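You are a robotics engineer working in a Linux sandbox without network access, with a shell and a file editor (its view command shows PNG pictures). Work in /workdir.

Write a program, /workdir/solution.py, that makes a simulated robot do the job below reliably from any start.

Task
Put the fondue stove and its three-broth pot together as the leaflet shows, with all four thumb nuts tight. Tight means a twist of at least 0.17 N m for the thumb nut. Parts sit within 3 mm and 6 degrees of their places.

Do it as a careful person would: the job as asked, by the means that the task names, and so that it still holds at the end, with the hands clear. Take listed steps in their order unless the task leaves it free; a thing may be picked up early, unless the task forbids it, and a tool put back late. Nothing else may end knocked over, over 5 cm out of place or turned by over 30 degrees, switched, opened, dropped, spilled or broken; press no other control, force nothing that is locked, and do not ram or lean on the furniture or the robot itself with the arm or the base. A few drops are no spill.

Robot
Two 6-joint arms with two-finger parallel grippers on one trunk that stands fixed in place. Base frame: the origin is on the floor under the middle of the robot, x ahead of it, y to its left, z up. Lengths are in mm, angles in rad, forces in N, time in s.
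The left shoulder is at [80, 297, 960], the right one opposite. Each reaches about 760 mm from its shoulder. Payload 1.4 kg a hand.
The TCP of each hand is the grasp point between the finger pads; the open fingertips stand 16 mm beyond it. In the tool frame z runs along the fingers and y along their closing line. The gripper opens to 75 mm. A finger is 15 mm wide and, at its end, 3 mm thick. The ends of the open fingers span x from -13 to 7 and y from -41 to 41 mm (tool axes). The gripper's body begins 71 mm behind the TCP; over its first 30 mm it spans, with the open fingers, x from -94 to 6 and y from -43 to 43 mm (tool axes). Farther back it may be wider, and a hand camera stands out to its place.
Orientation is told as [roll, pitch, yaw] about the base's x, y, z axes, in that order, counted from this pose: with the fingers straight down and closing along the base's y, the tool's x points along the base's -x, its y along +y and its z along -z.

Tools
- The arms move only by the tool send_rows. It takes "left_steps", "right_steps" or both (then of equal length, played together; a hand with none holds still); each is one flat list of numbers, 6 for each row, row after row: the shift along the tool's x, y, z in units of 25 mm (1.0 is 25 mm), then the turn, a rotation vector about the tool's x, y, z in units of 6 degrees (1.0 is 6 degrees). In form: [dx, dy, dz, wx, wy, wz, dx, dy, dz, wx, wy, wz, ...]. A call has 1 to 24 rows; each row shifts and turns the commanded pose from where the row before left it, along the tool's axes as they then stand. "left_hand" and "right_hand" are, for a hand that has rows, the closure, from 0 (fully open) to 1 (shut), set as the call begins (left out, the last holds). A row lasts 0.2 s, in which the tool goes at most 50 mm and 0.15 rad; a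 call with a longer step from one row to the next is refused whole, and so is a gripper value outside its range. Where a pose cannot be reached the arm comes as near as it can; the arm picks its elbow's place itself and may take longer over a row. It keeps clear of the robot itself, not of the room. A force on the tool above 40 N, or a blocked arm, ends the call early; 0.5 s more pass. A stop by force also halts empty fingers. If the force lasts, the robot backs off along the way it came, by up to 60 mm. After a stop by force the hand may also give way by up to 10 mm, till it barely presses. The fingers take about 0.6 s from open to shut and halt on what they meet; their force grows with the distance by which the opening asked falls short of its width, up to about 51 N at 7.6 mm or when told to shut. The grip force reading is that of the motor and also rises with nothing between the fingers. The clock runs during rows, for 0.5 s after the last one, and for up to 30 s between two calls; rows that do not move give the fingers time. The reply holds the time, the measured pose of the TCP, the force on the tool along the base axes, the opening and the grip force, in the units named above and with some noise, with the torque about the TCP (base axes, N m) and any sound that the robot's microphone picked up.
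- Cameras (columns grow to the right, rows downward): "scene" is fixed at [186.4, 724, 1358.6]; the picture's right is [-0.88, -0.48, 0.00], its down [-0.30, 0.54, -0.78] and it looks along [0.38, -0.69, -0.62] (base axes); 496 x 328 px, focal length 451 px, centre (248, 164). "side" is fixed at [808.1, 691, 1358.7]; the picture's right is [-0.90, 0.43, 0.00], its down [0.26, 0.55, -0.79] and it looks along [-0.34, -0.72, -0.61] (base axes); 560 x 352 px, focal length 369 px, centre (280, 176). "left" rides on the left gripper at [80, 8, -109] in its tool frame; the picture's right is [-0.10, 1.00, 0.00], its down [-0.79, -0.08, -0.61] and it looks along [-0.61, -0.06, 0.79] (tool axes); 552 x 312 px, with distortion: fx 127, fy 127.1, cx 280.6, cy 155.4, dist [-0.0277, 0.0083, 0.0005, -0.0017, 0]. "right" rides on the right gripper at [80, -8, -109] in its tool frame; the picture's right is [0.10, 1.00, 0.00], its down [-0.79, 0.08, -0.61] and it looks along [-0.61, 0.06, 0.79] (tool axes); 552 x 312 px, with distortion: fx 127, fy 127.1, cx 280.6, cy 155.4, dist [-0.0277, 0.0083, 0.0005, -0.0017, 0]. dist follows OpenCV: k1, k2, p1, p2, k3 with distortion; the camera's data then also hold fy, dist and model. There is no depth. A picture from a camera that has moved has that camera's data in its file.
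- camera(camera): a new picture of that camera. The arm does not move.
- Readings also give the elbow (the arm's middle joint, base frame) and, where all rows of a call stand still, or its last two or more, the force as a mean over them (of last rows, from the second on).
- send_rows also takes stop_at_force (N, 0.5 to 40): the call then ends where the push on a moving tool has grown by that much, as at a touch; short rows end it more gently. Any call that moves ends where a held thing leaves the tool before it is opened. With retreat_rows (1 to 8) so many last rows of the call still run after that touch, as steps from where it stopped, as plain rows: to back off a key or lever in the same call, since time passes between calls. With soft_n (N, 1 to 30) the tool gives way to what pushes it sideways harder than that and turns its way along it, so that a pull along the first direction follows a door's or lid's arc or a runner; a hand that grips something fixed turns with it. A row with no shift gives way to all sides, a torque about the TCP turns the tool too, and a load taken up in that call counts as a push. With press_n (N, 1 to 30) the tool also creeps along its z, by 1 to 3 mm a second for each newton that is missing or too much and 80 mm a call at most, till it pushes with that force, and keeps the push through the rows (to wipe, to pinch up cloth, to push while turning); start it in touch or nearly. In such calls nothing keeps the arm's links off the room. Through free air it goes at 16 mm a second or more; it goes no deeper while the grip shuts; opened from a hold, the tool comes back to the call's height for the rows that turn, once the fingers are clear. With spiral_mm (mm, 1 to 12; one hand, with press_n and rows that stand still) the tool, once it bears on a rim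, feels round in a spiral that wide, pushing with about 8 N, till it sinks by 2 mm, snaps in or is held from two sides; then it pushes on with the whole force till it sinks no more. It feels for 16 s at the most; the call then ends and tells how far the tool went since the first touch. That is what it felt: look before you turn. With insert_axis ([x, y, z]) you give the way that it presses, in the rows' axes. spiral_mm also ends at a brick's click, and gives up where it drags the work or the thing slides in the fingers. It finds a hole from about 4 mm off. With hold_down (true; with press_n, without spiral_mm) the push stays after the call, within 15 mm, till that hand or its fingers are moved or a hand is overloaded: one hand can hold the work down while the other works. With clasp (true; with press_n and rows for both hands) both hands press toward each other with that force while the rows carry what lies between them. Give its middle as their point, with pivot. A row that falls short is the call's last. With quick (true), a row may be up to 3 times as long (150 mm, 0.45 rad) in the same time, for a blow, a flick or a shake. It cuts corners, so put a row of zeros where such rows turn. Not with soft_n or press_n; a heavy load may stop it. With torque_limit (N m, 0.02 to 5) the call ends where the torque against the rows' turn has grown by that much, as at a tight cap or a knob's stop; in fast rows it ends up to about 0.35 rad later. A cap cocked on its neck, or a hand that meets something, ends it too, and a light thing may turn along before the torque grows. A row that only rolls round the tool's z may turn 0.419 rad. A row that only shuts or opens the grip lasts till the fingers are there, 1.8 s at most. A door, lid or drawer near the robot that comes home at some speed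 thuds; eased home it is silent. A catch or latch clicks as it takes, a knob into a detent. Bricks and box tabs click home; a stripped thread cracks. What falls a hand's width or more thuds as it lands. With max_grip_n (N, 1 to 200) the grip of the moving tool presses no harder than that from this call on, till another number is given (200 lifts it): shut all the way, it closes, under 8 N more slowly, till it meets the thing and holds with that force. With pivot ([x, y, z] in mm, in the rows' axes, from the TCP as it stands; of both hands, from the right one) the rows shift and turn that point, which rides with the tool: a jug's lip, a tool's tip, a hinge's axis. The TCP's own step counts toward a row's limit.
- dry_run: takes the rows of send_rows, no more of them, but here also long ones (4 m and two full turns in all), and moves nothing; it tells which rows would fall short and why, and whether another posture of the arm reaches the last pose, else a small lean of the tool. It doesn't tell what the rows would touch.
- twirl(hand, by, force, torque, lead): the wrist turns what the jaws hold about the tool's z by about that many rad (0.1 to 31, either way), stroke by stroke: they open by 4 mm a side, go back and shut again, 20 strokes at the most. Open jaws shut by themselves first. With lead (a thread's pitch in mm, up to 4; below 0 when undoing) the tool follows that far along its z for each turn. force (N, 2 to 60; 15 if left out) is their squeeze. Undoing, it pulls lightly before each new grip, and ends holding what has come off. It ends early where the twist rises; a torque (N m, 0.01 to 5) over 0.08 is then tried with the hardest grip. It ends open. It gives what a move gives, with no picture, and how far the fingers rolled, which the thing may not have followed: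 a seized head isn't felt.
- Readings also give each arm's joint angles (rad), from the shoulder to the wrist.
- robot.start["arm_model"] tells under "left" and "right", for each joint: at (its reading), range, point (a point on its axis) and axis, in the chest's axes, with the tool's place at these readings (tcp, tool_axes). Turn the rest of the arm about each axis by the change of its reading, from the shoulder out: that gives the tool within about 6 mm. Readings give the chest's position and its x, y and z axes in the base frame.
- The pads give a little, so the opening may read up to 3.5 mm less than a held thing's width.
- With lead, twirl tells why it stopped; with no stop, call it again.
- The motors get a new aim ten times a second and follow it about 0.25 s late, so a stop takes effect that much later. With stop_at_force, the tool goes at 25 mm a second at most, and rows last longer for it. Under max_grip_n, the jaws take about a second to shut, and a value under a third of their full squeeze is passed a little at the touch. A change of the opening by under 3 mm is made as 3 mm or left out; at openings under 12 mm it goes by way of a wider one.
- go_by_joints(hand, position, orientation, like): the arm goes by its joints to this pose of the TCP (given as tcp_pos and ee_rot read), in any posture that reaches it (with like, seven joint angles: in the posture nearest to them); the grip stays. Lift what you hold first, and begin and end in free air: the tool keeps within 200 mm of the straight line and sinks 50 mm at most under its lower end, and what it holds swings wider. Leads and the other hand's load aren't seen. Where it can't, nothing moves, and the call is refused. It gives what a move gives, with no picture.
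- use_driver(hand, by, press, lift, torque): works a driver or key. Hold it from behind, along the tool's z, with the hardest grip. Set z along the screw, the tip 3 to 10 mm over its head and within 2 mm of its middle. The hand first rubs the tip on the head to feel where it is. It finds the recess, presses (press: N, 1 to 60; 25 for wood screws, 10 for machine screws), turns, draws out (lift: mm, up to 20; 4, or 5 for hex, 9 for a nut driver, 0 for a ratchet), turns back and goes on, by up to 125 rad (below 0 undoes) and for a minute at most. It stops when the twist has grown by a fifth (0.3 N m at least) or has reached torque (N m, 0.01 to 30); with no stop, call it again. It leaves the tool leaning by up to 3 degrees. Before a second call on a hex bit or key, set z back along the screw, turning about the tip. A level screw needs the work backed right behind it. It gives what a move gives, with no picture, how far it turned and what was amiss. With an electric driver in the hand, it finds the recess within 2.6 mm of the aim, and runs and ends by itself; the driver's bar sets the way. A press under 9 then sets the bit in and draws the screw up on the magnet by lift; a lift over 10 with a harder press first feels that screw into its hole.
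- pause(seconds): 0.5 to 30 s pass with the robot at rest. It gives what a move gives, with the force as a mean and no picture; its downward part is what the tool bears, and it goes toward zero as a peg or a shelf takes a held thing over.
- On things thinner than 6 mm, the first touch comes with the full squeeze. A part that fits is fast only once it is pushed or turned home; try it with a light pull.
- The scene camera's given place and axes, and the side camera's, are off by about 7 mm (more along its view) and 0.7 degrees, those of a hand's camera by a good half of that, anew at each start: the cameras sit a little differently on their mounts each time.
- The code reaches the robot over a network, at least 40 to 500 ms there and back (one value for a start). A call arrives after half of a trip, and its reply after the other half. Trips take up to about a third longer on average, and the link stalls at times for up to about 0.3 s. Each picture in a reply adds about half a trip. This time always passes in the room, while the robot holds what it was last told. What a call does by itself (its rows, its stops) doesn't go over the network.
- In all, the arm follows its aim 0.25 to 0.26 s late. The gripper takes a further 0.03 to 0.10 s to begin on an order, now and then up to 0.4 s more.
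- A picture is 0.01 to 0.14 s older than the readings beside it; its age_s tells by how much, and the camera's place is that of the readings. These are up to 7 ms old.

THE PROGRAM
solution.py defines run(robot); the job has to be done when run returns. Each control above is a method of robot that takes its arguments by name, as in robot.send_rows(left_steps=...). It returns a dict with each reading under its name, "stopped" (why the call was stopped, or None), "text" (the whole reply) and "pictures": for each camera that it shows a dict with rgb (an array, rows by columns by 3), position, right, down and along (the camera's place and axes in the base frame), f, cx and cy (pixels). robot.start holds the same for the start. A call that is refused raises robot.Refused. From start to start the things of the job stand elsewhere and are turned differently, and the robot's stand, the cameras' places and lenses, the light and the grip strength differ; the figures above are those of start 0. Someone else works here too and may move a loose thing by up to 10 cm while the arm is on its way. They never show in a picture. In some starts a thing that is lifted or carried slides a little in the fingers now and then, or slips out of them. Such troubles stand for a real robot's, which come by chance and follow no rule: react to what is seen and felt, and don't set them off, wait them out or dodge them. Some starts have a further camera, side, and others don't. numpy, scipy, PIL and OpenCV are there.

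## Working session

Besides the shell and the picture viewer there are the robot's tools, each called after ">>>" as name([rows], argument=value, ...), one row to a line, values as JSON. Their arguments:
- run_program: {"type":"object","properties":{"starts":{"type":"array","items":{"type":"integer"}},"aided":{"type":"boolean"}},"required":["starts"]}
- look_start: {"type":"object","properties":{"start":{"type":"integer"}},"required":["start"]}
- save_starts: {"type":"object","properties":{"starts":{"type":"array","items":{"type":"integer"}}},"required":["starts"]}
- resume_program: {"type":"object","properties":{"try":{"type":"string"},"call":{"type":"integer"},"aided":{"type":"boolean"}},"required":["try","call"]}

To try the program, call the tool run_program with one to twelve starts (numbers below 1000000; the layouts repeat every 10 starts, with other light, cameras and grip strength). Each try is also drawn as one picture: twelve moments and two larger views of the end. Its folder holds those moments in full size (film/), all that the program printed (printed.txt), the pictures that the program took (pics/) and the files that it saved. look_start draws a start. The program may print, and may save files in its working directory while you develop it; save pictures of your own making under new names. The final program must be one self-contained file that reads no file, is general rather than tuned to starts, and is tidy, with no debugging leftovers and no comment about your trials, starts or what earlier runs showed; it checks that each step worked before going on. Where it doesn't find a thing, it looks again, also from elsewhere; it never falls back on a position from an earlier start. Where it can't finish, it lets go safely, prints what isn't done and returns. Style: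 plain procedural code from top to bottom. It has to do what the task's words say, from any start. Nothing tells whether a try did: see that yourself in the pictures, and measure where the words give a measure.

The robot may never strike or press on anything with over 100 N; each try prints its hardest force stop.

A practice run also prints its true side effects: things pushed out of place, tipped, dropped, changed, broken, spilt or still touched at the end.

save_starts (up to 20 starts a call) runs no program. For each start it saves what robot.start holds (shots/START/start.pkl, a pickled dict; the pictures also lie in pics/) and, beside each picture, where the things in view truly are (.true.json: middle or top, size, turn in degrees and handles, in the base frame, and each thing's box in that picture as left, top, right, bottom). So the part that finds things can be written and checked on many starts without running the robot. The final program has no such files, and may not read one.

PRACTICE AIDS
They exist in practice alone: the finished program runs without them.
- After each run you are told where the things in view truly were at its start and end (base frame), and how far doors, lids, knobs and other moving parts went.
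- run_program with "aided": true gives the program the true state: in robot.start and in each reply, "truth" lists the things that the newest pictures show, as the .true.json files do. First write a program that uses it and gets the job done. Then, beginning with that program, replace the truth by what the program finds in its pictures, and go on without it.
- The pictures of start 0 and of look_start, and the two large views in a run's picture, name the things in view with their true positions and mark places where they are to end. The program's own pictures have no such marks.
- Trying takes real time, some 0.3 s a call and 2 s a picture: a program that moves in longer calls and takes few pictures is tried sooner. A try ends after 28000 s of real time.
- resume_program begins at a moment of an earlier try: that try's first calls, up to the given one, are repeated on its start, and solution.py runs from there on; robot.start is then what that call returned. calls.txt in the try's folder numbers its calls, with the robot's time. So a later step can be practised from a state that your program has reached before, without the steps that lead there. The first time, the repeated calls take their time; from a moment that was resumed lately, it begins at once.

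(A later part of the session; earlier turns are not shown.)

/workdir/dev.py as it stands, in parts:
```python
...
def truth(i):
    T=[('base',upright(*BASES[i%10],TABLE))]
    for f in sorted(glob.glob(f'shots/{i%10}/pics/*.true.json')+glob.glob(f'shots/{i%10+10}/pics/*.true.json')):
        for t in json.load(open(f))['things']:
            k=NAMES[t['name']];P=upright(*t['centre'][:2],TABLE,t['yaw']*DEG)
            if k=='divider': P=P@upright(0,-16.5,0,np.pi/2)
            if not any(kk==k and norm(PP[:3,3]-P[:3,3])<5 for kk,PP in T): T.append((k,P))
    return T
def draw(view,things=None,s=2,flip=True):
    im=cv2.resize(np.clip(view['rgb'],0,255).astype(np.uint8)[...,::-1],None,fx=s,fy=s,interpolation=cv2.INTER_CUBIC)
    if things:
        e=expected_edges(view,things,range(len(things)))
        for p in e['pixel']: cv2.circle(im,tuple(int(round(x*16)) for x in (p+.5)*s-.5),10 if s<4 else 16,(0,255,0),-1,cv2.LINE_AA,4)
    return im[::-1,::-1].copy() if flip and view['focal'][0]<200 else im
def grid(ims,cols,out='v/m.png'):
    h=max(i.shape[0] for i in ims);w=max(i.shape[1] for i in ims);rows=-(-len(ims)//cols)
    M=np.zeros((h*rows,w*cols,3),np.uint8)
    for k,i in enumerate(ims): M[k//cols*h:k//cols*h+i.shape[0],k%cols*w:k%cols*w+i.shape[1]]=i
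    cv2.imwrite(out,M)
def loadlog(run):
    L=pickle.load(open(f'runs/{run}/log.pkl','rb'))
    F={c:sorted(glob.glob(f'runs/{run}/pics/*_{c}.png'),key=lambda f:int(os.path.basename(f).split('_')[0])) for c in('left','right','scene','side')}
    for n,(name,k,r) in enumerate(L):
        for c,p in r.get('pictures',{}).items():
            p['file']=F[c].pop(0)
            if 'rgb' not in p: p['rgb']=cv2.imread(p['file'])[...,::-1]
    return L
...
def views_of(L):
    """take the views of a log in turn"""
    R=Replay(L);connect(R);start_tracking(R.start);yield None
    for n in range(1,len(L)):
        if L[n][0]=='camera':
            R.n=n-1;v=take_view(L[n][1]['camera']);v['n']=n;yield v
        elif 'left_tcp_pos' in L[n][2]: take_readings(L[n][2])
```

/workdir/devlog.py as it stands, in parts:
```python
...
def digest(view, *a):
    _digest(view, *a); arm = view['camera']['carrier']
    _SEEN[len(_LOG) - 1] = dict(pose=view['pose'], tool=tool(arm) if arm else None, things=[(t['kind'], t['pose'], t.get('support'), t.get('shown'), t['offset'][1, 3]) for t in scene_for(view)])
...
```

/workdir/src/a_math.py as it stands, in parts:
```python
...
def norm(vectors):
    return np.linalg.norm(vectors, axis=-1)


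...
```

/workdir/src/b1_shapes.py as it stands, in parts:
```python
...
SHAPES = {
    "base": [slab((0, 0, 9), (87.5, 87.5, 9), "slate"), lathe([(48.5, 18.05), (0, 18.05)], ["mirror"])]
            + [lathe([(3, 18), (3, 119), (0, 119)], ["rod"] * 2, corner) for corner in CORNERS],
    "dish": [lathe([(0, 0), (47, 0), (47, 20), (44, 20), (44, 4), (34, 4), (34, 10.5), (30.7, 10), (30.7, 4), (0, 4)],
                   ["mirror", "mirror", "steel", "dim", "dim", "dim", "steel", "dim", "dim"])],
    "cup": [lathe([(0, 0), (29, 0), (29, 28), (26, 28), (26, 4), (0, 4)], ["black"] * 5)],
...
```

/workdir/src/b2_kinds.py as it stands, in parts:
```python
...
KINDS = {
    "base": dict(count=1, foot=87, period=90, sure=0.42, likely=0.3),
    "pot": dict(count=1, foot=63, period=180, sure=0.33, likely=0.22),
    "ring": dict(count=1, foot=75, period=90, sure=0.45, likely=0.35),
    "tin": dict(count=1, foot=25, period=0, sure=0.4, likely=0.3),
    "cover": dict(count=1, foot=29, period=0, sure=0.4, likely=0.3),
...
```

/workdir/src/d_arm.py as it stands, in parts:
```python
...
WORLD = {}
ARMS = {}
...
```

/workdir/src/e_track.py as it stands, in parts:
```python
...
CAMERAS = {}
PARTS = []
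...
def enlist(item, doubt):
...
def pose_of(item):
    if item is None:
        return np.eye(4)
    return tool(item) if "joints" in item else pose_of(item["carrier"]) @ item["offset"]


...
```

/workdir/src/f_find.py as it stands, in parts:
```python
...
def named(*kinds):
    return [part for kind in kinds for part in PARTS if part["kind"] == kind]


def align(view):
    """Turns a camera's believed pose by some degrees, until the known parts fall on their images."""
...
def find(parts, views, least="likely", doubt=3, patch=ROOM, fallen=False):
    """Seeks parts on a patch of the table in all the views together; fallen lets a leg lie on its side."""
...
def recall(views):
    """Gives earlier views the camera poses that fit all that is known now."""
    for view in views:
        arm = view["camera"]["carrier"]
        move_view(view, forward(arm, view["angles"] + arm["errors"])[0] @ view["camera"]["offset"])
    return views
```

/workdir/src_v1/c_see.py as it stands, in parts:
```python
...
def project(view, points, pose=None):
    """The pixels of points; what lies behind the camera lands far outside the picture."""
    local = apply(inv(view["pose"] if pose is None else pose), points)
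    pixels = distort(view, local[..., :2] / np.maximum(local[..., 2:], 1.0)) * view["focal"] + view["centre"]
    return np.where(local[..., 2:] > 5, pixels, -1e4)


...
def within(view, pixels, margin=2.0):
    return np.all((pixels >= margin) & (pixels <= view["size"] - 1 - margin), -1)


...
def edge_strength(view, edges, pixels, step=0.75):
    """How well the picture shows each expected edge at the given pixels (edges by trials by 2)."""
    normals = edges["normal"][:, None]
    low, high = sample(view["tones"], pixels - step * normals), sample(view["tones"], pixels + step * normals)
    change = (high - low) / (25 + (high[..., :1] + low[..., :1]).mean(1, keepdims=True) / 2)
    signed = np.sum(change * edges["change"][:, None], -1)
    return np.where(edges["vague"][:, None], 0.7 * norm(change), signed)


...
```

```bash
cd /workdir; cat src/h_survey.py z_run.py devlog.py x1.py nt.sh dev.py
```

```text
# ---------------------------------------------------------------- looking about

# Where the left and the right hand look from: x, y, z, course and tilt in degrees.
STATIONS = [((390, 220, 1000, -15, 25), (390, -260, 1000, 15, 25)),
            ((430, 330, 930, 5, 22), (430, -100, 930, 10, 22)),
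            ((560, 240, 930, -5, 32), (560, -290, 930, -10, 32)),
            ((430, 80, 930, -15, 22), (380, -320, 930, -20, 18)),
            ((290, 270, 940, 0, 5), (290, -130, 940, 10, 5))]
WIDE = (7, 6, 5, 4, 3, 2, 2)
HOMES = {"left": (320, 320, 1010, -15, 15), "right": (320, -300, 1010, 15, 15)}


def station(x, y, z, course, tilt):
    return frame((x, y, z), aimed(course * DEG, tilt * DEG))


def look(name, reaches=(5, 4, 3, 2, 2)):
    view = take_view(name)
    digest(view, reaches)
    return view


def missing(*kinds):
    return [part for part in named(*(kinds or KINDS)) if not part["found"]]


def survey():
    """Finds all the parts, and learns meanwhile how the arms' readings err."""
    for kind, facts in KINDS.items():
        for _ in range(facts["count"]):
            part = {"kind": kind, "shape": SHAPES[kind], "carrier": None, "offset": np.eye(4), "found": False, "seat": None}
            PARTS.append(enlist(part, np.zeros(6)))
    views = []
    for places in STATIONS:
        glide({name: [station(*place)] for name, place in zip(SIDES, places)})
        for name in SIDES:
            view = take_view(name)
            if not views:
                find(named("ring", "tin", "cover", "leg", "base"), [view], "sure", 60)
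            elif len(views) == 1:
                align(view)
            digest(view, WIDE)
            views.append(view)
        if len(views) == 2:
            find(missing("base", "pot", "cup", "guard"), recall(views), "sure", 8)
    find(named("base", "pot", "ring"), recall(views))
    find([part for part in PARTS if part["kind"] not in ("base", "pot", "ring")], views)
    points = np.concatenate([apply(pose_of(part), SKINS[part["kind"]]) for part in known_parts()])
    WORLD.update(patch=(points.min(0), points.max(0)), hull=ConvexHull(points[:, :2]).equations)
    note("survey", " ".join(f"{p['kind'][:3]}{p['score'] * 100:.0f}" for p in PARTS))


def shows(part):
    return part["shown"] > 4 and part["support"] > 0.3


def regain(part, view, doubt, pivot=None):
    """Where a part fits a view badly, tries whether it has shifted or turned by more than its edges can be followed."""
    if not part["found"] or part["shown"] < 4 or part["support"] > 0.7:
        return
    support, cov, items = part["support"], WORLD["cov"].copy(), [dict(item) for item in WORLD["items"]]
    pivot, dice = frame(middle_of(part) if pivot is None else pivot), np.random.default_rng(0)
    for scale in (1, 0.5, 0.25):
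        things = scene_for(view)
        edges = expected_edges(view, things, [k for k, thing in enumerate(things) if thing is part], 4)
        moves = nudged(pivot, dice.normal(size=(1500, 6)) * doubt * scale) @ inv(pivot)
        points = edges["world"][:, None, None] @ np.swapaxes(moves[:, :3, :3], 1, 2)
        strength = edge_strength(view, edges, project(view, points[:, :, 0] + moves[:, :3, 3]), 1 + scale)
        best = moves[(edges["worth"] @ np.clip(strength, 0, 0.25)).argmax()]
        part["offset"] = inv(pose_of(part["carrier"])) @ best @ pose_of(part)
    unsettle(part, doubt / 2, pivot)
    digest(view, (3, 2, 2))
    note("  regain", part["kind"], f"{support:.2f} {part['support']:.2f}")
    if part["support"] < support + 0.12:
        WORLD["cov"] = cov
        for item, before in zip(WORLD["items"], items):
            item.update(before)
        move_view(view, pose_of(view["camera"]))


def find_near(part, views):
    place = middle_of(part)[:2]
    find([part], views, "sure", patch=(place - 130, place + 130), fallen=True)
    note("  find near", part["kind"], f"{part['score']:.2f}", middle_of(part)[:2] - place, f"lean {lean_of(pose_of(part)) / DEG:.0f}")


def review(view):
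    """Follows up the loose parts that should show plainly in a view and don't."""
    for part in known_parts():
        if not part["carrier"] and part["shown"] > 15 and part["support"] < 0.15:
            find_near(part, [view])
            part["found"] = True


def search():
    """Looks all over the table for the parts whose places aren't known."""
    views = []
    for places in STATIONS:
        for name, place in zip(SIDES, places):
            if missing():
                travel(ARMS[name], station(*place), 75)
                views.append(look(name, WIDE))
        if missing():
            parts = missing()
            find(parts, recall(views), "likely" if places is STATIONS[-1] else "sure", fallen=True)
            note("  search", [(part["kind"], round(part["score"], 2), middle_of(part).round().tolist()) for part in parts])


def begin(robot):
    connect(robot)
    start_tracking(robot.start)
    survey()
    WORLD.update(seats=list_seats(), failed=[], first_place=pose_of(PARTS[0])[:3, 3])


def run(robot):
    begin(robot)
    assemble()
    for arm in ARMS.values():
        send_home(arm)
    undone = [seat["kind"] for seat in WORLD["seats"] if not seat["done"]]
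    print("Not done: " + ", ".join(undone) if undone else "The stove is put together.")

# ---- development wrapper (not in the final program)
import pickle as _pickle, time as _time, traceback as _tb
np.set_printoptions(precision=1, suppress=True, linewidth=170)
_LOG = []; _NOTES = []; _SEEN = {}
def err(P): return np.r_[P[:3, 3], rotvec(P) / DEG]
def note(*a): _NOTES.append(f'{len(_LOG) - 1} ' + ' '.join(' '.join(str(x).split()).replace('[ ', '[').replace(' ]', ']') if isinstance(x, np.ndarray) else str(x) for x in a))
def _strip(r):
    r = dict(r); r['pictures'] = {c: {k: v for k, v in p.items() if k != 'rgb'} for c, p in r.get('pictures', {}).items()}
    return r
class _Spy:
    def __init__(s, robot): s.r = robot; s.start = robot.start; s.Refused = robot.Refused; _LOG.append(('start', {}, _strip(robot.start)))
    def __getattr__(s, n):
        def f(**k):
            r = getattr(s.r, n)(**k); _LOG.append((n, k, _strip(r)))
            if r.get('stopped'): note('STOP', r['stopped'])
            if 'out of reach' in r.get('text', ''): note('REACH', r['text'].split('out of reach')[1][35:140])
            return r
        return f
_digest = digest
def digest(view, *a):
    _digest(view, *a); arm = view['camera']['carrier']
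    _SEEN[len(_LOG) - 1] = dict(pose=view['pose'], tool=tool(arm) if arm else None, things=[(t['kind'], t['pose'], t.get('support'), t.get('shown'), t['offset'][1, 3]) for t in scene_for(view)])
_fill = fill
def fill(seat):
    if _LOG[-1][0] != 'start': _pickle.dump(({k: v for k, v in WORLD.items() if k not in ('robot', 'reply')}, ARMS, CAMERAS, PARTS), open(f'state_{len(_LOG) - 1 + _BASE}.pkl', 'wb'))
    return _fill(seat)
_BASE = 0; _STATE = None
#STATE
if _STATE:
    import base64 as _b64, zlib as _z
    def begin(robot):
        w, a, c, p = _pickle.loads(_z.decompress(_b64.b64decode(_STATE)))
        WORLD.update(w, robot=robot); ARMS.update(a); CAMERAS.update(c); PARTS[:] = p
        for part in PARTS: part['shape'] = SHAPES[part['kind']]
        for seat in WORLD['seats']:
            if not seat['done']: seat.update(SEATS[seat['kind']]); seat['offset'][2, 3] = seat['height']
_run = run
def run(robot):
    t0 = _time.time(); c0 = _time.process_time()
    try: _run(_Spy(robot))
    except BaseException: print(_tb.format_exc()[-900:])
    finally:
        _pickle.dump(_LOG, open('log.pkl', 'wb')); _pickle.dump(_SEEN, open('seen.pkl', 'wb')); open('notes.txt', 'w').write('\n'.join(_NOTES) + '\n')
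        print('DEV calls', len(_LOG), 'pics', sum(n == 'camera' for n, k, r in _LOG), 'real', round(_time.time() - t0), 'cpu', round(_time.process_time() - c0))

def begin(robot):
    connect(robot); start_tracking(robot.start); survey()
    WORLD.update(seats=list_seats(), failed=[], first_place=pose_of(PARTS[0])[:3, 3])

def press(arm, **options):
    name = arm["name"]; t0 = WORLD["reply"]["t"]
    reply = WORLD["robot"].send_rows(**{name + "_steps": [0.0] * 12}, insert_axis=[float(x) for x in -tool(arm)[2, :3]], **options)
    take_readings(reply)
    start_afresh(arm)
    return reply, reply["t"] - t0

def circle(arm, centre, radius, bias, phase):
    foot = pose_of(arm["load"])[:3, 3]
    _, points, axes = forward(arm, arm["angles"] + arm["errors"])
    slopes = np.cross(axes[:3], foot - points[:3])
    path = centre + radius * heading(phase + np.arange(9) * np.pi / 4) - UP * bias
    path = np.r_[path, [centre - UP * bias]]
    steps = np.linalg.solve(slopes @ slopes.T + 100 * np.eye(3), slopes @ (path - foot).T).T
    play({arm["name"]: arm["angles"] + np.c_[steps, np.zeros((len(steps), 3))]})

def take(kind, seat):
    parts = [p for p in named(kind) if p["found"] and not p["seat"]]; holds = HOLDS[kind]; goal = place_of(seat)
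    places = place_costs(parts[0], holds, goal, seat["entry"] + 18)
    plan = cheapest(best_transfer(p, holds, pick_costs(p, holds), places, goal, 0) for p in parts)
    note("take", kind, plan["arm"]["name"], f"tilt {180 - lean_of(plan['grip']) / DEG:.0f}")
    seat["offset"] = seat["offset"] @ inv(goal) @ plan["goal"]
    pick(plan["part"], plan["arm"], plan["grip"])
    travel(plan["arm"], held_at(plan["part"], place_of(seat), seat["entry"] + 18))
    look_at_stove(plan["arm"], 3)
    return plan["arm"]

def trials(kind, seat, ways):
    for _ in range(3):
        try:
            arm = take(kind, seat); break
        except RuntimeError as e:
            note("TROUBLE", e); recover()
    part = arm["load"]; dice = np.random.default_rng(int(arm["angles"][0] * 1e4) % 1000); entry = seat["entry"]
    for way in ways:
        settle(arm, held_at(part, place_of(seat), entry + 5), 1.5, 3)
        look_at_stove(arm, 1.5)
        mouth = place_of(seat)[:3, 3] + UP * entry; b0 = pose_of(PARTS[0]); o0 = part["offset"].copy()
        aim = 2.5 * heading(dice.uniform(0, 7))
        steer(arm, mouth + aim + 2.5 * UP)
        above = pose_of(part)[:3, 3] - mouth; text = ""; t = 0
        if way == "own":
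            for radius in (1.5, 2.5, 3.5, 4.5, 3, 2):
                circle(arm, mouth + aim, radius, 5, dice.uniform(0, 7)); t += 1
                text += f"{(pose_of(part)[:3, 3] - mouth)[2]:.1f} "
                if (pose_of(part)[:3, 3] - mouth)[2] < -3.2: break
        else:
            reply, t = press(arm, press_n=way, spiral_mm=5)
            text = "|".join(l for l in reply["text"].split("\n") if ":" not in l[:26] or "stop" in l)[:200] + str(reply["stopped"])
        reached = pose_of(part)[:3, 3] - mouth; force = WORLD["reply"][arm["name"] + "_ft_force"]
        look_at_stove(arm, 2)
        seen = pose_of(part)[:3, 3] - place_of(seat)[:3, 3] - UP * entry
        note("TRIAL", kind, way, above, reached, seen, f"t {t:.0f}", force, "base", gap(pose_of(PARTS[0]), b0)[:2], "slip", err(inv(o0) @ part["offset"])[[0, 1, 2]], f"{lean_of(inv(o0) @ part['offset']) / DEG:.1f}", text)
        glide({arm["name"]: [held_at(part, place_of(seat), min(entry + 8, seen[2] + entry + 10)), held_at(part, place_of(seat), entry + 8)]}, pace=8, free=False)
        look_at_stove(arm, 3)
    return arm

def yaw_truth(nut):
    T = [t for t in WORLD.get("truth", []) if "nut" in t["name"] and t["centre"][2] > 800]
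    return [(t["centre"][2], t["yaw"]) + tuple(v for k, v in t.items() if k not in ("name", "centre", "yaw", "box", "size", "top")) for t in T]

def curve(nut):
    plan = best_strokes(nut); arm, grip, name = plan["arm"], plan["grip"], plan["arm"]["name"]
    for rep in range(3):
        travel(arm, shifted(pose_of(nut) @ grip, UP * 30), 38)
        look_at_stove(arm, 2)
        glide({name: [pose_of(nut) @ upright(0, 0, 1.5) @ grip]}, pace=10); settle(arm, pose_of(nut) @ upright(0, 0, 1.5) @ grip, 1.5, 2)
        set_jaws(arm, (20, 0, 0)[rep]); before = tool(arm); poses = arc(nut, grip, 0, plan["span"], 8 * DEG); out = []
        for pose in poses:
            glide({name: [pose]}, pace=12, free=False)
            r = WORLD["robot"].pause(seconds=0.5)
            out.append(f"{-gap(tool(arm), before)[5] / DEG:.0f}:{r[name + '_moment'][2]:.2f}" + ("!" + r["text"].split("ound")[-1][:30] if "crack" in r["text"] + WORLD["reply"]["text"] else ""))
        note("CURVE", arm["width"], " ".join(out))
        glide({name: [tool(arm)]}, free=False); set_jaws(arm, 38); rise(arm, 30); look_at_stove(arm, 4)
        note(" after", err(pose_of(PARTS[0]))[[0, 1, 5]], err(nut["offset"])[:3])

def run(robot):
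    begin(robot)
    seats = WORLD["seats"]; x, y = pose_of(PARTS[0])[:2, 3]
    nuts = [s for s in seats if s["kind"] == "nut"]; legs = [s for s in seats if s["kind"] == "leg"]
    if x < 525 and y > -78:
        for seat in legs + [s for s in seats if s["kind"] in ("ring", "pot", "divider", "guard")]:
            if not fill(seat): break
    elif x < 525:
        arm = trials("nut", nuts[3], [3, "own", 8, 3, "own", 3])
        put(arm, nuts[3]); nut = filled_by(nuts[3]); tighten(nut); curve(nut)
    elif x < 575:
        trials("nut", nuts[0], [3, "own", 3, "own", 8, 3, "own", 1, "own", 3, 1, "own"])
    else:
        trials("leg", legs[1], ["own", 3, "own", 3, "own", 8, "own", 1, "own", 1])
# nt.sh run from to [extra grep -v pattern]: compact notes
grep -v "hover\| at \| width\| shut\|regain\|stroke\|  seen\|lifted\|over ${4:+\|$4}" runs/$1*/notes.txt | awk -v a=${2:-0} -v b=${3:-99999} '$1>=a && $1<=b' | sed 's/; the commanded pose is now the measured one//; s/stopped in row//; s/np.float64//g; s/\. / /g; s/\.\]/]/g' | awk '$2=="peck"{n++; next} $2=="down"{printf "[%d pecks] ", n; n=0; next} {print}' | cut -c1-125
import pickle,glob,json,sys,time,os
SRC=sorted(glob.glob('/workdir/src/*.py'))
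for f in SRC: exec(compile(open(f).read(),f,'exec'))
np.set_printoptions(precision=2,suppress=True,linewidth=170)
NAMES={'steel drip dish':'dish','black burner cup':'cup','blue fuel tin':'tin','brass flame cover':'cover','snuffer lid':'snuffer','wooden leg':'leg','black support ring':'ring','red enamel pot':'pot','three-way divider':'divider','splash guard':'guard','thumb nut':'nut'}
BASES=[(551,-50),(601,0),(651,0),(651,-100),(601,-100),(601,-150),(501,-50),(601,-50),(601,-50),(501,-100)]
def truth(i):
    T=[('base',upright(*BASES[i%10],TABLE))]
    for f in sorted(glob.glob(f'shots/{i%10}/pics/*.true.json')+glob.glob(f'shots/{i%10+10}/pics/*.true.json')):
        for t in json.load(open(f))['things']:
            k=NAMES[t['name']];P=upright(*t['centre'][:2],TABLE,t['yaw']*DEG)
            if k=='divider': P=P@upright(0,-16.5,0,np.pi/2)
            if not any(kk==k and norm(PP[:3,3]-P[:3,3])<5 for kk,PP in T): T.append((k,P))
    return T
def draw(view,things=None,s=2,flip=True):
    im=cv2.resize(np.clip(view['rgb'],0,255).astype(np.uint8)[...,::-1],None,fx=s,fy=s,interpolation=cv2.INTER_CUBIC)
    if things:
        e=expected_edges(view,things,range(len(things)))
        for p in e['pixel']: cv2.circle(im,tuple(int(round(x*16)) for x in (p+.5)*s-.5),10 if s<4 else 16,(0,255,0),-1,cv2.LINE_AA,4)
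    return im[::-1,::-1].copy() if flip and view['focal'][0]<200 else im
def grid(ims,cols,out='v/m.png'):
    h=max(i.shape[0] for i in ims);w=max(i.shape[1] for i in ims);rows=-(-len(ims)//cols)
    M=np.zeros((h*rows,w*cols,3),np.uint8)
    for k,i in enumerate(ims): M[k//cols*h:k//cols*h+i.shape[0],k%cols*w:k%cols*w+i.shape[1]]=i
    cv2.imwrite(out,M)
def loadlog(run):
    L=pickle.load(open(f'runs/{run}/log.pkl','rb'))
    F={c:sorted(glob.glob(f'runs/{run}/pics/*_{c}.png'),key=lambda f:int(os.path.basename(f).split('_')[0])) for c in('left','right','scene','side')}
    for n,(name,k,r) in enumerate(L):
        for c,p in r.get('pictures',{}).items():
            p['file']=F[c].pop(0)
            if 'rgb' not in p: p['rgb']=cv2.imread(p['file'])[...,::-1]
    return L
class Replay:
    Refused=RuntimeError
    def __init__(s,L): s.L=L;s.start=L[0][2];s.n=0
    def __getattr__(s,name):
        def f(**k):
            s.n+=1
            if s.n>=len(s.L) or s.L[s.n][0]!=name: raise SystemExit(f'replay ends at {s.n}')
            return s.L[s.n][2]
        return f
def views_of(L):
    """take the views of a log in turn"""
    R=Replay(L);connect(R);start_tracking(R.start);yield None
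    for n in range(1,len(L)):
        if L[n][0]=='camera':
            R.n=n-1;v=take_view(L[n][1]['camera']);v['n']=n;yield v
        elif 'left_tcp_pos' in L[n][2]: take_readings(L[n][2])
```

```bash
cd /workdir; cat t22.py t24.py t10.py t13.py; ls runs
```

```text
# fit profile parameters with poses pinned by physics; per-view nuisance small
exec(open('dev.py').read())
from scipy.optimize import minimize
def gather(kind,runs,least=15,sup0=.5,far=230):
    out=[]
    for run,a,b in runs:
        L=loadlog(run);S=pickle.load(open(f'runs/{run}/seen.pkl','rb'))
        for n,s in S.items():
            if not a<=n<=b or s['tool'] is None: continue
            base=[P for k,P,*_ in s['things'] if k=='base']
            for j,(k,P,sup,sh,_) in enumerate(s['things']):
                if k!=kind or not sh or sh<least or sup<sup0 or norm(P[:3,3]-s['pose'][:3,3])>far or not base: continue
                q=inv(base[0])@P;seated=False
                if abs(P[2,3]-TABLE)<.7: P=upright(*P[:2,3],TABLE,yaw_of(P))
                elif kind in('nut','leg') and norm(abs(q[:2,3])-67)<3 and q[2,3]<SEATS[kind]['height']+1.5: P=base[0]@upright(*np.sign(q[:2,3])*67,q[2,3] if kind=='nut' else 18);seated=True
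                elif kind not in('nut','leg') and norm(q[:2,3])<4 and abs(q[2,3]-SEATS[kind]['height'])<3: P=base[0]@upright(*q[:2,3]*(kind!='ring'),SEATS[kind]['height'],yaw_of(q));seated=True
                else: continue
                v=make_view(next(iter(L[n][2]['pictures'].values())));v['pose']=s['pose'];v['blinds']=[dict(shape=HAND,pose=s['tool'])]
                T=[dict(kind=kk,pose=PP,shape=SHAPES[kk] if kk!='finger' else FINGERS[1 if y>0 else -1]) for kk,PP,_,_,y in s['things']];T[j]['pose']=P
                out.append((v,T,j,seated))
    return out
def refit(v,T,j,shape,doubt,reaches=(3,2,2)):
    T=[dict(t) for t in T];T[j]['shape']=shape;P0=T[j]['pose'];x=np.zeros(6);sup=0
    for reach in reaches:
        e=expected_edges(v,T,[j])
        if len(e['worth'])<8: return None
        miss,w=match_edges(v,e,reach);sup=(e['worth']*(w>.3*e['worth'])*(abs(miss)<1)).sum()/e['worth'].sum();w=w/(1+(miss/(.25*reach))**2)/.64
        e['world']=e['world']-P0[:3,3];H,g=evidence(e,miss,w);x=np.linalg.solve(H+np.diag(1/doubt**2),g+H@x);T[j]['pose']=nudged(P0,x)
    sight=heading(bearing(P0[:3,3]-v['pose'][:3,3]))
    return np.r_[x[:3]@sight,x[:3]@np.cross(UP,sight),x[2],sup,np.sqrt(np.mean(np.minimum(miss[w>.2],1.5)**2))]
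def report(name,D,shape,doubt):
    R=np.array([r for r in(refit(v,T,j,shape,doubt) for v,T,j,_ in D) if r is not None])
    print(f'{name:34s} n{len(R)} along {np.median(R[:,0]):.2f}+-{R[:,0].std():.2f} across {np.median(R[:,1]):.2f}+-{R[:,1].std():.2f} z {np.median(R[:,2]):.2f}+-{R[:,2].std():.2f} sup {R[:,3].mean():.2f}/{np.percentile(R[:,3],10):.2f} rms {np.nanmean(R[:,4]):.3f}',flush=True)
RUNS=[('012_start6',0,1020),('012_start4',0,900),('013_start6',0,999),('013_start16',0,999)]
if __name__=='__main__':
    D=[d for d in gather('nut',RUNS[:1]) if d[3]];free=doubts(4,3,1,1)
    for r,c in((12.5,0),(12.5,.8),(12.5,1.5),(12.2,0),(12.2,.8)):
        report(f'nut {r} {c}',D,[lathe([(3,0),(r-c-.01,0),(r,c+.01),(r,13-c-.01),(r-c-.01,13),(3,13),(3,0)],['brass']*5+['hole'])],free)
    D=[d for d in gather('leg',RUNS) if d[3]][::4]
    for r,c in((11,0),(11,.8),(10.8,0)):
        report(f'leg {r} {c}',D,[lathe([(4.4,0),(r-c-.01,0),(r,c+.01),(r,80-c-.01),(r-c-.01,80),(4.4,80),(4.4,0)],['wood']*5+['hole'])],free)
    D=gather('ring',RUNS,80)[::4]
    for ri,ro,h in((57,76,10),(56,76,10),(57,78,10),(56,77,10),(57,77,10),(57,76,9)):
        report(f'ring {ri} {ro} {h}',D,[lathe([(ri,0),(ro,0),(ro,h),(ri,h),(ri,0)],['black']*4)]+SHAPES['ring'][1:],free)
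exec(open('t22.py').read().split("if __name__")[0])
Ds={k:gather(k,RUNS,15,0.05) for k in ('nut','snuffer','guard','pot','dish','leg')}
for k in Ds: Ds[k]=[d for d in Ds[k] if k not in('nut','leg') or d[3]];Ds[k]=Ds[k][::max(1,len(Ds[k])//25)]
for f in (0,.4,.6):
    def edge_strength(view, edges, pixels, step=0.75):
        normals = edges["normal"][:, None]
        low, high = sample(view["tones"], pixels - step * normals), sample(view["tones"], pixels + step * normals)
        change = (high - low) / (25 + (high[..., :1] + low[..., :1]).mean(1, keepdims=True) / 2)
        signed = np.sum(change * edges["change"][:, None], -1)
        return np.where(edges["vague"][:, None], 0.7 * norm(change), np.maximum(signed,f*norm(change)))
    for k,D in Ds.items(): report(f'{f} {k}',D,SHAPES[k],doubts(4,2 if k=='nut' else .5,.3,1),(5,4,3,2,2))
exec(open('dev.py').read())
def report(T):
    o='';ds=[]
    for p in PARTS:
        P=pose_of(p);k,Q=min([t for t in T if t[0]==p['kind']],key=lambda t:norm(t[1][:2,3]-P[:2,3]));ds.append((P[:2,3]-Q[:2,3],wrap(yaw_of(P)-yaw_of(Q),max(KINDS[k]['period'],1)*DEG)/DEG))
    off=np.median([d for d,y in ds],0);o=f'{off.round()} '
    for p,(d,y) in zip(PARTS,ds):
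        d=norm(d-off)
        o+=f"{p['kind'][:2]}{p['score']*100:.0f}"+('-' if not p['found'] else '!' if d>25 else f':{d:.0f}' if d>6 else '')+(f",{y:.0f}d " if KINDS[p['kind']]['period'] else ' ')
    return o
if __name__=='__main__':
  ims=[]
  for i in map(int,sys.argv[1:]):
    L=loadlog(f'007_start1{i}');g=views_of(L);next(g);T=truth(i);t0=time.time()
    for k,d in KINDS.items():
        for _ in range(d['count']): PARTS.append(enlist(dict(kind=k,shape=SHAPES[k],carrier=None,offset=np.eye(4),found=False),np.zeros(6)))
    next(g);V=[];sup=[]
    for n,v in enumerate(g):
        if n==0: find(named('ring','tin','cover','leg','base'),[v],'sure',60)
        elif n==1: align(v)
        digest(v,(7,6,5,4,3,2,2));V.append(v)
        P=[p for p in PARTS if p['found']];sup.append(round(100*np.average([t['support'] for t in P],weights=[t['shown'] for t in P])))
        if n==1: find([p for p in named('base','pot','cup','guard') if not p['found']],recall(V),'sure',8)
    t1=time.time();find(PARTS,recall(V))
    print(i,f'{t1-t0:.0f}s {time.time()-t1:.0f}s',sup,report(T),flush=True)
import re
exec(open('dev.py').read())
O=[]
def err(P): return P[:2,3]
def note(*a): O.append(' '.join(str(np.round(x).astype(int)) if isinstance(x,np.ndarray) else str(x) for x in a).replace('cost ','').replace('tilt ','t').replace('right','R').replace('left','L'))
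def pick(part,arm,grip): arm['load_']=part
def put(arm,seat): arm['load_'].update(carrier=PARTS[0],offset=seat['offset'].copy(),seat=seat)
def set_down(arm,spot): arm['load_'].update(offset=spot)
def tighten(nut):
    p=best_strokes(nut);O.append(f"[{p['arm']['name'][0]} span {p['span']/DEG:.0f} t{np.arccos(-p['grip'][2,2])/DEG:.0f}]" if np.isfinite(p['cost']) else '[NONE]')
def recover(): pass
def grasp(part,arm,grip,op):
    if part['kind']=='base': part['offset']=upright(*WORLD['first_place']-(45,0,0))
    else: part['offset']=shifted(part['offset'],np.array([-25,0,0.]))
    raise RuntimeError('stub')
for i in map(int,sys.argv[1:]):
    L=loadlog(f'007_start1{i}');g=views_of(L);next(g);t0=time.time();O.clear()
    for k,P in truth(i): PARTS.append(enlist(dict(kind=k,shape=SHAPES[k],carrier=None,offset=P,found=True,seat=None),np.zeros(6)))
    pts=np.concatenate([apply(pose_of(p),SKINS[p['kind']]) for p in PARTS]);WORLD.update(patch=(pts.min(0),pts.max(0)),hull=ConvexHull(pts[:,:2]).equations)
    WORLD.update(seats=list_seats(), failed=[], first_place=pose_of(PARTS[0])[:3, 3])
    if len(named('nut'))<4: WORLD['seats'].remove([s for s in WORLD['seats'] if s['kind']=='nut'][-1]) if 0 else WORLD['seats'].pop(13)
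    assemble()
    print(i,' | '.join(re.sub(r'^fit (\w\w\w)\w* \[.*?\]',r'\1',o) for o in O),f'{time.time()-t0:.0f}s',flush=True)
002_start8
003_start8
004_start6
005_start9
006_start0
006_start1
006_start2
006_start3
006_start4
006_start5
006_start6
006_start7
006_start8
006_start9
007_start10
007_start11
007_start12
007_start13
007_start14
007_start15
007_start16
007_start17
007_start18
007_start19
008_start6
008_start9
009_start6
009_start9
010_start6
010_start9
011_start6
012_start4
012_start6
012_start9
013_start0
013_start16
013_start19
013_start4
013_start6
013_start9
```

```bash
cd /workdir; export OMP_NUM_THREADS=1 OPENBLAS_NUM_THREADS=1; sed -i 's/^def report(name,D,shape,doubt):/def report(name,D,shape,doubt,reaches=(3,2,2)):/; s/refit(v,T,j,shape,doubt) for v,T,j,_ in D/refit(v,T,j,shape,doubt,reaches) for v,T,j,_ in D/' t22.py; (timeout 500 python t24.py > v/t24.txt 2>&1 &) ; timeout 550 python t10.py 0 1 2 3 4 5 6 7 8 9; cat v/t24.txt
```

```text
0 10s 54s [92, 86, 77, 76, 79, 74, 81, 80] [ 0. -1.] ba48,0d po29,-1d ri68,1d ti52 co50 cu49 sn73 gu37 di41 le53 le50 le48 le38 nu54 nu54 nu52 nu48! di41,0d 
1 10s 53s [93, 84, 88, 75, 87, 76, 91, 75] [-4. 11.] ba52,0d po34:13,5d ri69,-1d ti59 co51 cu66:6 sn64 gu40:9 di38 le53 le50 le44 le39 nu58 nu50! nu49 nu48 di46:11,2d 
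2 17s 54s [95, 91, 91, 86, 92, 84, 92, 87] [-5. 14.] ba49:7,0d po39:15,-2d ri62,0d ti59:6 co55 cu69 sn63 gu36:9 di37:8 le53 le52 le49 le47:7 nu61! nu57 nu55 nu47:8 di53:11,1d 
3 11s 56s [88, 87, 83, 83, 82, 89, 86, 91] [-0.  8.] ba56,0d po39:7,5d ri70,0d ti56 co52 cu74 sn80 gu36! di37 le57 le55 le53 le47 nu56 nu55 nu52 nu48! di49:7,1d 
4 17s 56s [94, 89, 85, 86, 78, 85, 85, 90] [ 1. 11.] ba50,0d po37:15,4d ri67,1d ti61 co51 cu64:7 sn42! gu38:9 di22- le53 le51:6 le47:8 le45 nu57! nu57 nu53 nu47:8 di50:13,2d 
5 10s 55s [92, 87, 88, 85, 83, 88, 88, 89] [-7.  0.] ba51,0d po39:6,-2d ri69,0d ti59 co53 cu72 sn68 gu41 di39 le59 le57 le56 le55 nu57! nu57 nu55 nu48 di47,-3d 
6 10s 49s [93, 86, 84, 88, 90, 85, 91, 88] [-3.  2.] ba54,0d po30,-2d ri72,-2d ti58 co45 cu62 sn43 gu36 di43 le50 le47 le46 le41 nu53 nu52 nu50! nu26- di47:6,1d 
7 11s 61s [88, 84, 83, 84, 82, 84, 81, 92] [-3. -3.] ba54,0d po37:7,1d ri65,1d ti59 co52 cu69 sn82 gu35! di42 le52 le49 le47 le43 nu49 nu48! nu44 nu36 di46:7,-2d 
0 nut                              n29 along 0.30+-0.72 across -0.22+-0.21 z 0.03+-0.36 sup 0.94/0.89 rms 0.334
0 snuffer                          n30 along -0.16+-1.25 across -0.15+-0.53 z -0.05+-0.14 sup 0.75/0.50 rms 0.304
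0 guard                            n41 along 0.52+-1.11 across 0.55+-1.16 z 0.11+-0.31 sup 0.62/0.48 rms 0.387
0 pot                              n16 along 0.08+-0.32 across -0.05+-0.16 z -0.05+-0.26 sup 0.69/0.50 rms 0.381
0 dish                             n26 along 0.31+-0.42 across -0.09+-0.27 z 0.19+-0.15 sup 0.82/0.66 rms 0.278
0 leg                              n28 along 0.79+-0.81 across -0.02+-0.46 z 0.01+-0.12 sup 0.94/0.84 rms 0.324
0.4 nut                            n29 along 0.39+-0.73 across -0.22+-0.22 z 0.02+-0.37 sup 0.95/0.90 rms 0.326
0.4 snuffer                        n30 along -0.16+-1.12 across -0.15+-0.51 z -0.04+-0.13 sup 0.79/0.56 rms 0.314
0.4 guard                          n41 along 0.52+-1.11 across 0.55+-1.16 z 0.11+-0.31 sup 0.62/0.48 rms 0.387
0.4 pot                            n16 along 0.03+-0.28 across -0.03+-0.11 z -0.05+-0.23 sup 0.76/0.61 rms 0.390
0.4 dish                           n26 along 0.32+-0.42 across -0.09+-0.28 z 0.17+-0.16 sup 0.84/0.66 rms 0.282
0.4 leg                            n28 along 0.77+-0.81 across -0.01+-0.47 z 0.01+-0.13 sup 0.95/0.84 rms 0.318
0.6 nut                            n29 along 0.41+-0.70 across -0.21+-0.22 z 0.02+-0.38 sup 0.95/0.90 rms 0.318
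0.6 snuffer                        n30 along -0.20+-0.99 across -0.15+-0.33 z -0.03+-0.12 sup 0.82/0.69 rms 0.327
0.6 guard                          n41 along 0.52+-1.11 across 0.55+-1.16 z 0.11+-0.31 sup 0.62/0.48 rms 0.387
0.6 pot                            n16 along 0.03+-0.30 across -0.00+-0.13 z -0.06+-0.20 sup 0.79/0.67 rms 0.389
0.6 dish                           n26 along 0.34+-0.41 across -0.09+-0.28 z 0.17+-0.16 sup 0.84/0.67 rms 0.287
0.6 leg                            n28 along 0.75+-0.81 across -0.01+-0.46 z 0.01+-0.13 sup 0.96/0.88 rms 0.307
```

```bash
cd /workdir; grep -h TRIAL runs/013_start{0,9,19,4}/notes.txt | cut -c1-330 | head -30
```

```text
35 TRIAL nut 3 [2.4 0.8 2.] [0. 0.5 -4.9] [0.6 -0.2 -4.3] t 12 [-4.7, 2.1, 3.5] base [-0.3 0.5] slip [-0. -0.3 -0.] 0.2 left joints allow a turn about the tool's z of: [1.92, -2.094]|the left tool went since the first touch: [-1.5, 0.1, -4.5]|stopped in row 2 (left hand): it sank and bears again, or is held from two sistopped in
48 TRIAL nut own [0.9 1.2 -0.4] [1.2 -0.1 -5.3] [1.7 -0.9 -4.4] t 1 [-0.3, -0.2, 2.0] base [-0.3 0.6] slip [-0.1 -0.3 0.1] 0.5 -5.3 
59 TRIAL nut 3 [0.9 -2.6 1.9] [4.3 6.1 -8.1] [7. -8.3 -7.] t 18 [-6.5, -3.1, 6.7] base [-0.9 12.4] slip [-0. -0.4 0.5] 0.2 left joints allow a turn about the tool's z of: [1.92, -2.094]|the left tool went since the first touch: [-1.2, 1.9, -0.8]None
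73 TRIAL nut own [-0. 1.7 0.5] [-2.2 5.3 -7.4] [4.1 -1.8 -6.1] t 1 [0.8, -2.7, 6.9] base [-4.2 5.3] slip [-0.1 -0.9 -0.2] 2.2 -7.4 
87 TRIAL nut 8 [3.8 -0.2 6.5] [6.6 5.8 -4.] [10.4 3.1 -1.5] t 18 [-7.6, 1.4, 9.7] base [-0.4 0.1] slip [-0.1 -0.8 -0.4] 1.4 left joints allow a turn about the tool's z of: [2.094, -1.92]|the left tool went since the first touch: [4.4, 2.4, -0.4]None
101 TRIAL nut 3 [-0.9 -0.4 1.7] [5.3 -2.3 -6.2] [5.4 -1.4 -5.8] t 18 [-1.5, 1.3, 3.1] base [0.3 0.4] slip [0. -0.2 -0.2] 0.4 left joints allow a turn about the tool's z of: [2.269, -1.92]|the left tool went since the first touch: [6.5, -2.2, -5.3]|stopped in row 2 (left hand): it sank and bears again, or is held from two sistopp
120 TRIAL nut own [5.1 -4.3 11.1] [6.1 -16.5 8.6] [8.4 -18.1 8.8] t 6 [-4.7, 2.0, -0.7] base [-1. 0.6] slip [0. -0.3 -0.3] 0.6 4.4 8.3 4.6 7.0 7.6 8.6 
134 TRIAL nut 1 [0.2 -2.9 1.3] [4.6 -1.9 -6.8] [5.6 -1.4 -6.7] t 11 [3.5, -0.8, 0.4] base [-1.2 -0.9] slip [-0. -0.1 0.1] 0.2 left joints allow a turn about the tool's z of: [2.269, -1.745]|the left tool went since the first touch: [4.8, 1.5, -5.3]|stopped in row 2 (left hand): it sank and bears again, or is held from two sistop
153 TRIAL nut own [7.4 -1.2 11.5] [10.9 -11.1 10.2] [9.5 -11.3 8.7] t 6 [4.3, -1.6, -1.2] base [-0.3 1.8] slip [-0. -0.5 -0.3] 1.3 7.4 9.7 5.9 5.7 8.0 10.2 
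167 TRIAL nut 3 [7.1 -1.8 10.] [6.6 -1.7 -8.] [6.5 -1.6 -7.4] t 6 [-0.7, 0.8, 4.2] base [-0.8 0.4] slip [0. 0.1 0.4] 0.3 left joints allow a turn about the tool's z of: [2.269, -1.745]|the left tool went since the first touch: [3.7, -1.3, -5.2]|stopped in row 2 (left hand): it sank and bears again, or is held from two sstopped i
181 TRIAL nut 1 [-5.7 1.4 0.5] [-15.3 2.8 -46.1] [-13. 2.6 -44.3] t 16 [-0.5, 0.4, 1.1] base [-0.4 -0.5] slip [-0. -0.5 -0.] 1.1 left joints allow a turn about the tool's z of: [2.269, -1.745]|the left tool went since the first touch: [-7.8, 2.1, -40.8]None
200 TRIAL nut own [-1.4 2.7 6.4] [6.8 -9. 1.] [6.5 -4.4 0.9] t 6 [-3.7, 1.9, -1.0] base [0.9 -2.5] slip [-0.1 -0.3 0.4] 0.6 3.6 5.2 4.7 1.7 0.9 1.0 
36 TRIAL nut 3 [2.6 0. 2.6] [1.6 1.5 -5.] [2. 1.2 -5.4] t 7 [-1.1, -1.3, 3.9] base [-0.6 -0.4] slip [0. 0. -0.2] 0.5 right joints allow a turn about the tool's z of: [2.094, -2.094]|the right tool went since the first touch: [-0.8, 0.9, -4.5]|stopped in row 2 (right hand): it sank and bears again, or is held from twstopped in ro
51 TRIAL nut own [-2.2 0.5 3.] [-1.3 -1. -1.] [-0.4 -0.7 -0.6] t 6 [0.1, 0.9, 9.1] base [-0.6 -0.7] slip [0.1 0.1 -0.3] 0.5 -1.5 -1.0 -1.0 -1.2 -1.0 -1.0 
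58 TRIAL nut 8 [2.6 0.7 3.1] [2.6 4.9 -2.8] [4. 2.5 -3.4] t 18 [-0.8, -3.0, 5.4] base [-0.2 0.9] slip [0.2 0.2 -0.1] 0.0 right joints allow a turn about the tool's z of: [2.094, -2.094]|the right tool went since the first touch: [1.6, 4.2, -1.9]None
71 TRIAL nut 3 [-2.6 0.8 2.7] [3.6 2.6 -6.7] [4.1 2. -6.7] t 17 [-0.5, 1.9, 1.1] base [-0.5 0.4] slip [0.1 0.2 0.1] 0.2 right joints allow a turn about the tool's z of: [2.094, -2.094]|the right tool went since the first touch: [7.4, 3.0, -5.4]|stopped in row 2 (right hand): it sank and bears again, or is held from twostopped in
88 TRIAL nut own [-4.1 0.4 0.4] [-1.9 -1. -1.7] [-2.1 0.8 -1.4] t 6 [-3.8, -1.2, 8.1] base [0.1 -1.2] slip [0.2 0.1 -0.1] 0.1 -2.0 -2.4 -1.6 -1.9 -1.9 -1.7 
100 TRIAL nut 3 [-2.5 1.7 2.6] [-6. -2.6 -2.] [-4.8 -4.9 -2.4] t 18 [3.1, -0.8, 2.5] base [-0.3 1.1] slip [0.1 0. 0.] 0.1 right joints allow a turn about the tool's z of: [2.094, -2.094]|the right tool went since the first touch: [-1.2, -4.9, -0.6]None
37 TRIAL nut 3 [1.7 3.6 3.5] [0.9 5.5 -6.7] [4.4 1.6 -6.] t 19 [-1.1, -4.7, 8.6] base [-2.4 3.] slip [0.6 0.4 0.8] 0.2 right joints allow a turn about the tool's z of: [2.094, -2.094]|the right tool went since the first touch: [-0.9, 0.0, -1.7]None
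51 TRIAL nut own [-1.1 -0.9 -2.] [-5.5 -0.3 -5.5] [3.1 1.3 -6.4] t 1 [6.2, 2.1, -4.7] base [-8. -3.4] slip [0.6 0.3 -1.1] 1.3 -5.5 
63 TRIAL nut 8 [0.7 -2.5 2.9] [-6.1 -2.5 -7.4] [5.6 0.9 -7.6] t 18 [-6.4, -8.2, 1.4] base [-11.5 -4.5] slip [0.6 0.4 0.2] 1.7 right joints allow a turn about the tool's z of: [1.745, -2.443]|the right tool went since the first touch: [-1.0, 0.0, -0.7]None
76 TRIAL nut 3 [-0.1 2.8 2.2] [-3.7 -2.4 -6.3] [6.1 1. -6.5] t 15 [1.4, 0.3, -3.0] base [-10.4 -3.2] slip [-0.1 -0. -0.5] 0.0 right joints allow a turn about the tool's z of: [1.745, -2.443]|the right tool went since the first touch: [-0.3, -3.9, -3.4]|stopped in row 2 (right hand): it sank and bears again, or is held from tstop
90 TRIAL nut own [-0.6 0.2 2.7] [-4.8 -4.4 -3.8] [3.4 0.5 -5.9] t 2 [-2.5, -3.0, -2.8] base [-9.2 -3.9] slip [0.5 0.4 -1.7] 1.5 -3.1 -3.8 
103 TRIAL nut 3 [-1.2 -0.3 3.1] [-9. 4. 4.6] [2. 8. 3.7] t 17 [0.0, -2.0, -7.4] base [-13.3 -2.4] slip [-0.1 -0.2 -0.5] 1.0 right joints allow a turn about the tool's z of: [1.571, -2.793]|the right tool went since the first touch: [-7.2, 3.1, 1.1]None
80 TRIAL leg own [-2.6 -0.4 2.] [1.7 0.5 -1.1] [0.7 0.5 -2.7] t 6 [0.4, 0.6, -1.6] base [-0.3 -0.4] slip [-0. -0.1 0.1] 0.1 -2.4 -0.5 -1.5 -3.1 -2.2 -1.1 
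92 TRIAL leg 3 [1. 0. 0.4] [6.6 3.1 -57.1] [4.4 1.8 -58.6] t 17 [1.6, 0.4, -0.1] base [0.4 0.6] slip [-1.1 -1.3 -0.4] 1.3 right joints allow a turn about the tool's z of: [2.094, -1.92]|the right tool went since the first touch: [2.3, 1.6, -36.9]|stopped in row 2 (right hand): it sank and bears again, or is held from twostopped 
108 TRIAL leg own [1.8 3.5 6.3] [1.9 3.3 -3.7] [1.2 1.5 -5.2] t 3 [4.6, 0.9, -1.5] base [-0.1 0.9] slip [-0. -0. 0.] 0.2 -1.6 -1.4 -3.7 
118 TRIAL leg 3 [1.8 2.1 2.4] [3.3 2.2 -72.] [2.3 0.9 -72.5] t 16 [-2.9, -1.5, 0.9] base [0.8 1.] slip [-0. 0.1 -0.] 0.3 right joints allow a turn about the tool's z of: [2.094, -1.92]|the right tool went since the first touch: [0.9, 0.5, -31.0]None
132 TRIAL leg own [-0.8 -3.1 2.4] [1.9 -0.3 -4.5] [1. 0.1 -5.4] t 1 [6.6, 2.4, -0.1] base [-0. -0.1] slip [-0. -0.1 -0.] 0.0 -4.5 
143 TRIAL leg 8 [2.5 1.1 2.6] [4.3 1.3 -70.2] [2.9 0.5 -71.2] t 13 [0.9, 0.5, 0.3] base [0.8 0.8] slip [-0. 0.1 -0.] 0.3 right joints allow a turn about the tool's z of: [2.094, -1.92]None
```

```bash
cd /workdir; export OMP_NUM_THREADS=1 OPENBLAS_NUM_THREADS=1
python - <<'E'
import re
s=open('src/c_see.py').read()
s=s.replace('''    return np.where(edges["vague"][:, None], 0.7 * norm(change), signed)''','''    return np.where(edges["vague"][:, None], 0.7 * norm(change), np.maximum(signed, 0.55 * norm(change)))''')
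open('src/c_see.py','w').write(s)
E
cat > t26.py <<'E'
# cache survey views (after tracking) for the finder tests
exec(open('t10.py').read().split("if __name__")[0])
for i in map(int,sys.argv[1:]):
    L=loadlog(f'007_start1{i}');g=views_of(L);next(g);T=truth(i)
    for k,d in KINDS.items():
        for _ in range(d['count']): PARTS.append(enlist(dict(kind=k,shape=SHAPES[k],carrier=None,offset=np.eye(4),found=False,seat=None),np.zeros(6)))
    next(g);V=[]
    for n,v in enumerate(g):
        if n==0: find(named('ring','tin','cover','leg','base'),[v],'sure',60)
        elif n==1: align(v)
        digest(v,(7,6,5,4,3,2,2));V.append(v)
        if n==1: find([p for p in named('base','pot','cup','guard') if not p['found']],recall(V),'sure',8)
    recall(V)
    print(i,[(p['kind'],round(p['score'],2),int(min(norm(pose_of(p)[:2,3]-Q[:2,3]) for k,Q in T if k==p['kind']))) for p in named('pot','cup','guard') if p['found']],[k for k in KINDS if k not in [t[0] for t in T]])
    pickle.dump(({k:v for k,v in WORLD.items() if k not in('robot','reply')},ARMS,CAMERAS,PARTS,V),open(f'v/survey{i}.pkl','wb'))
E
python t26.py 0 1 2 3 4 & python t26.py 5 6 7 8 9; wait
```

```text
5 [('pot', np.float64(0.42), 10), ('cup', np.float64(0.75), 9), ('guard', np.float64(0.44), 9)] []
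6 [('cup', np.float64(0.69), 2), ('guard', np.float64(0.46), 788)] []
7 [('pot', np.float64(0.41), 11), ('cup', np.float64(0.76), 9), ('guard', np.float64(0.42), 792)] []
8 [('pot', np.float64(0.36), 8), ('cup', np.float64(0.65), 5), ('guard', np.float64(0.4), 804)] []
9 [('pot', np.float64(0.41), 6), ('cup', np.float64(0.65), 4), ('guard', np.float64(0.43), 770)] []
0 [('pot', np.float64(0.33), 3), ('cup', np.float64(0.52), 4), ('guard', np.float64(0.44), 772)] []
1 [('pot', np.float64(0.34), 12), ('cup', np.float64(0.68), 7), ('guard', np.float64(0.44), 8)] []
2 [('pot', np.float64(0.35), 17), ('cup', np.float64(0.66), 11)] []
3 [('pot', np.float64(0.4), 6), ('cup', np.float64(0.77), 3), ('guard', np.float64(0.44), 781)] []
4 [('pot', np.float64(0.4), 18), ('cup', np.float64(0.65), 10), ('guard', np.float64(0.42), 785)] []
```

```bash
cd /workdir; export OMP_NUM_THREADS=1 OPENBLAS_NUM_THREADS=1
cat > t27.py <<'E'
exec(open('dev.py').read())
def load(i):
    w,a,c,p,V=pickle.load(open(f'v/survey{i}.pkl','rb'));WORLD.clear();WORLD.update(w);ARMS.update(a);CAMERAS.update(c);PARTS[:]=p
    for part in PARTS: part['shape']=SHAPES[part['kind']]
    return V
def crop(v,P,shape,s=4,h=40,over=True):
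    c=project(v,P[:3,3]);im=draw(v,[dict(shape=shape,pose=P)] if over else None,s,False)
    im=cv2.copyMakeBorder(im,h*s,h*s,h*s,h*s,cv2.BORDER_CONSTANT);x,y=(c*s).astype(int)
    return im[y:y+2*h*s,x:x+2*h*s][::-1,::-1]
if __name__=='__main__':
  ims=[]
  for i in (3,4,7):
    V=load(i);g=named('guard')[0];print(pose_of(g)[:3,3],[Q[:3,3] for k,Q in truth(i) if k=='guard'])
    for P in (pose_of(g),[Q for k,Q in truth(i) if k=='guard'][0]):
        W=[v for v in V if within(v,project(v,P[:3,3]),10)];W.sort(key=lambda v:norm(v['pose'][:3,3]-P[:3,3]))
        ims+=[crop(v,P,SHAPES['guard'],3,45,False) for v in (W[0],W[min(2,len(W)-1)])]
  grid(ims,4)
E
python t27.py
```

```text
[738.16 460.9  740.  ] [array([ 509., -286.,  740.])]
[667.87 470.32 740.  ] [array([ 497., -296.,  740.])]
[658.01 535.46 740.  ] [array([ 459., -232.,  740.])]
```

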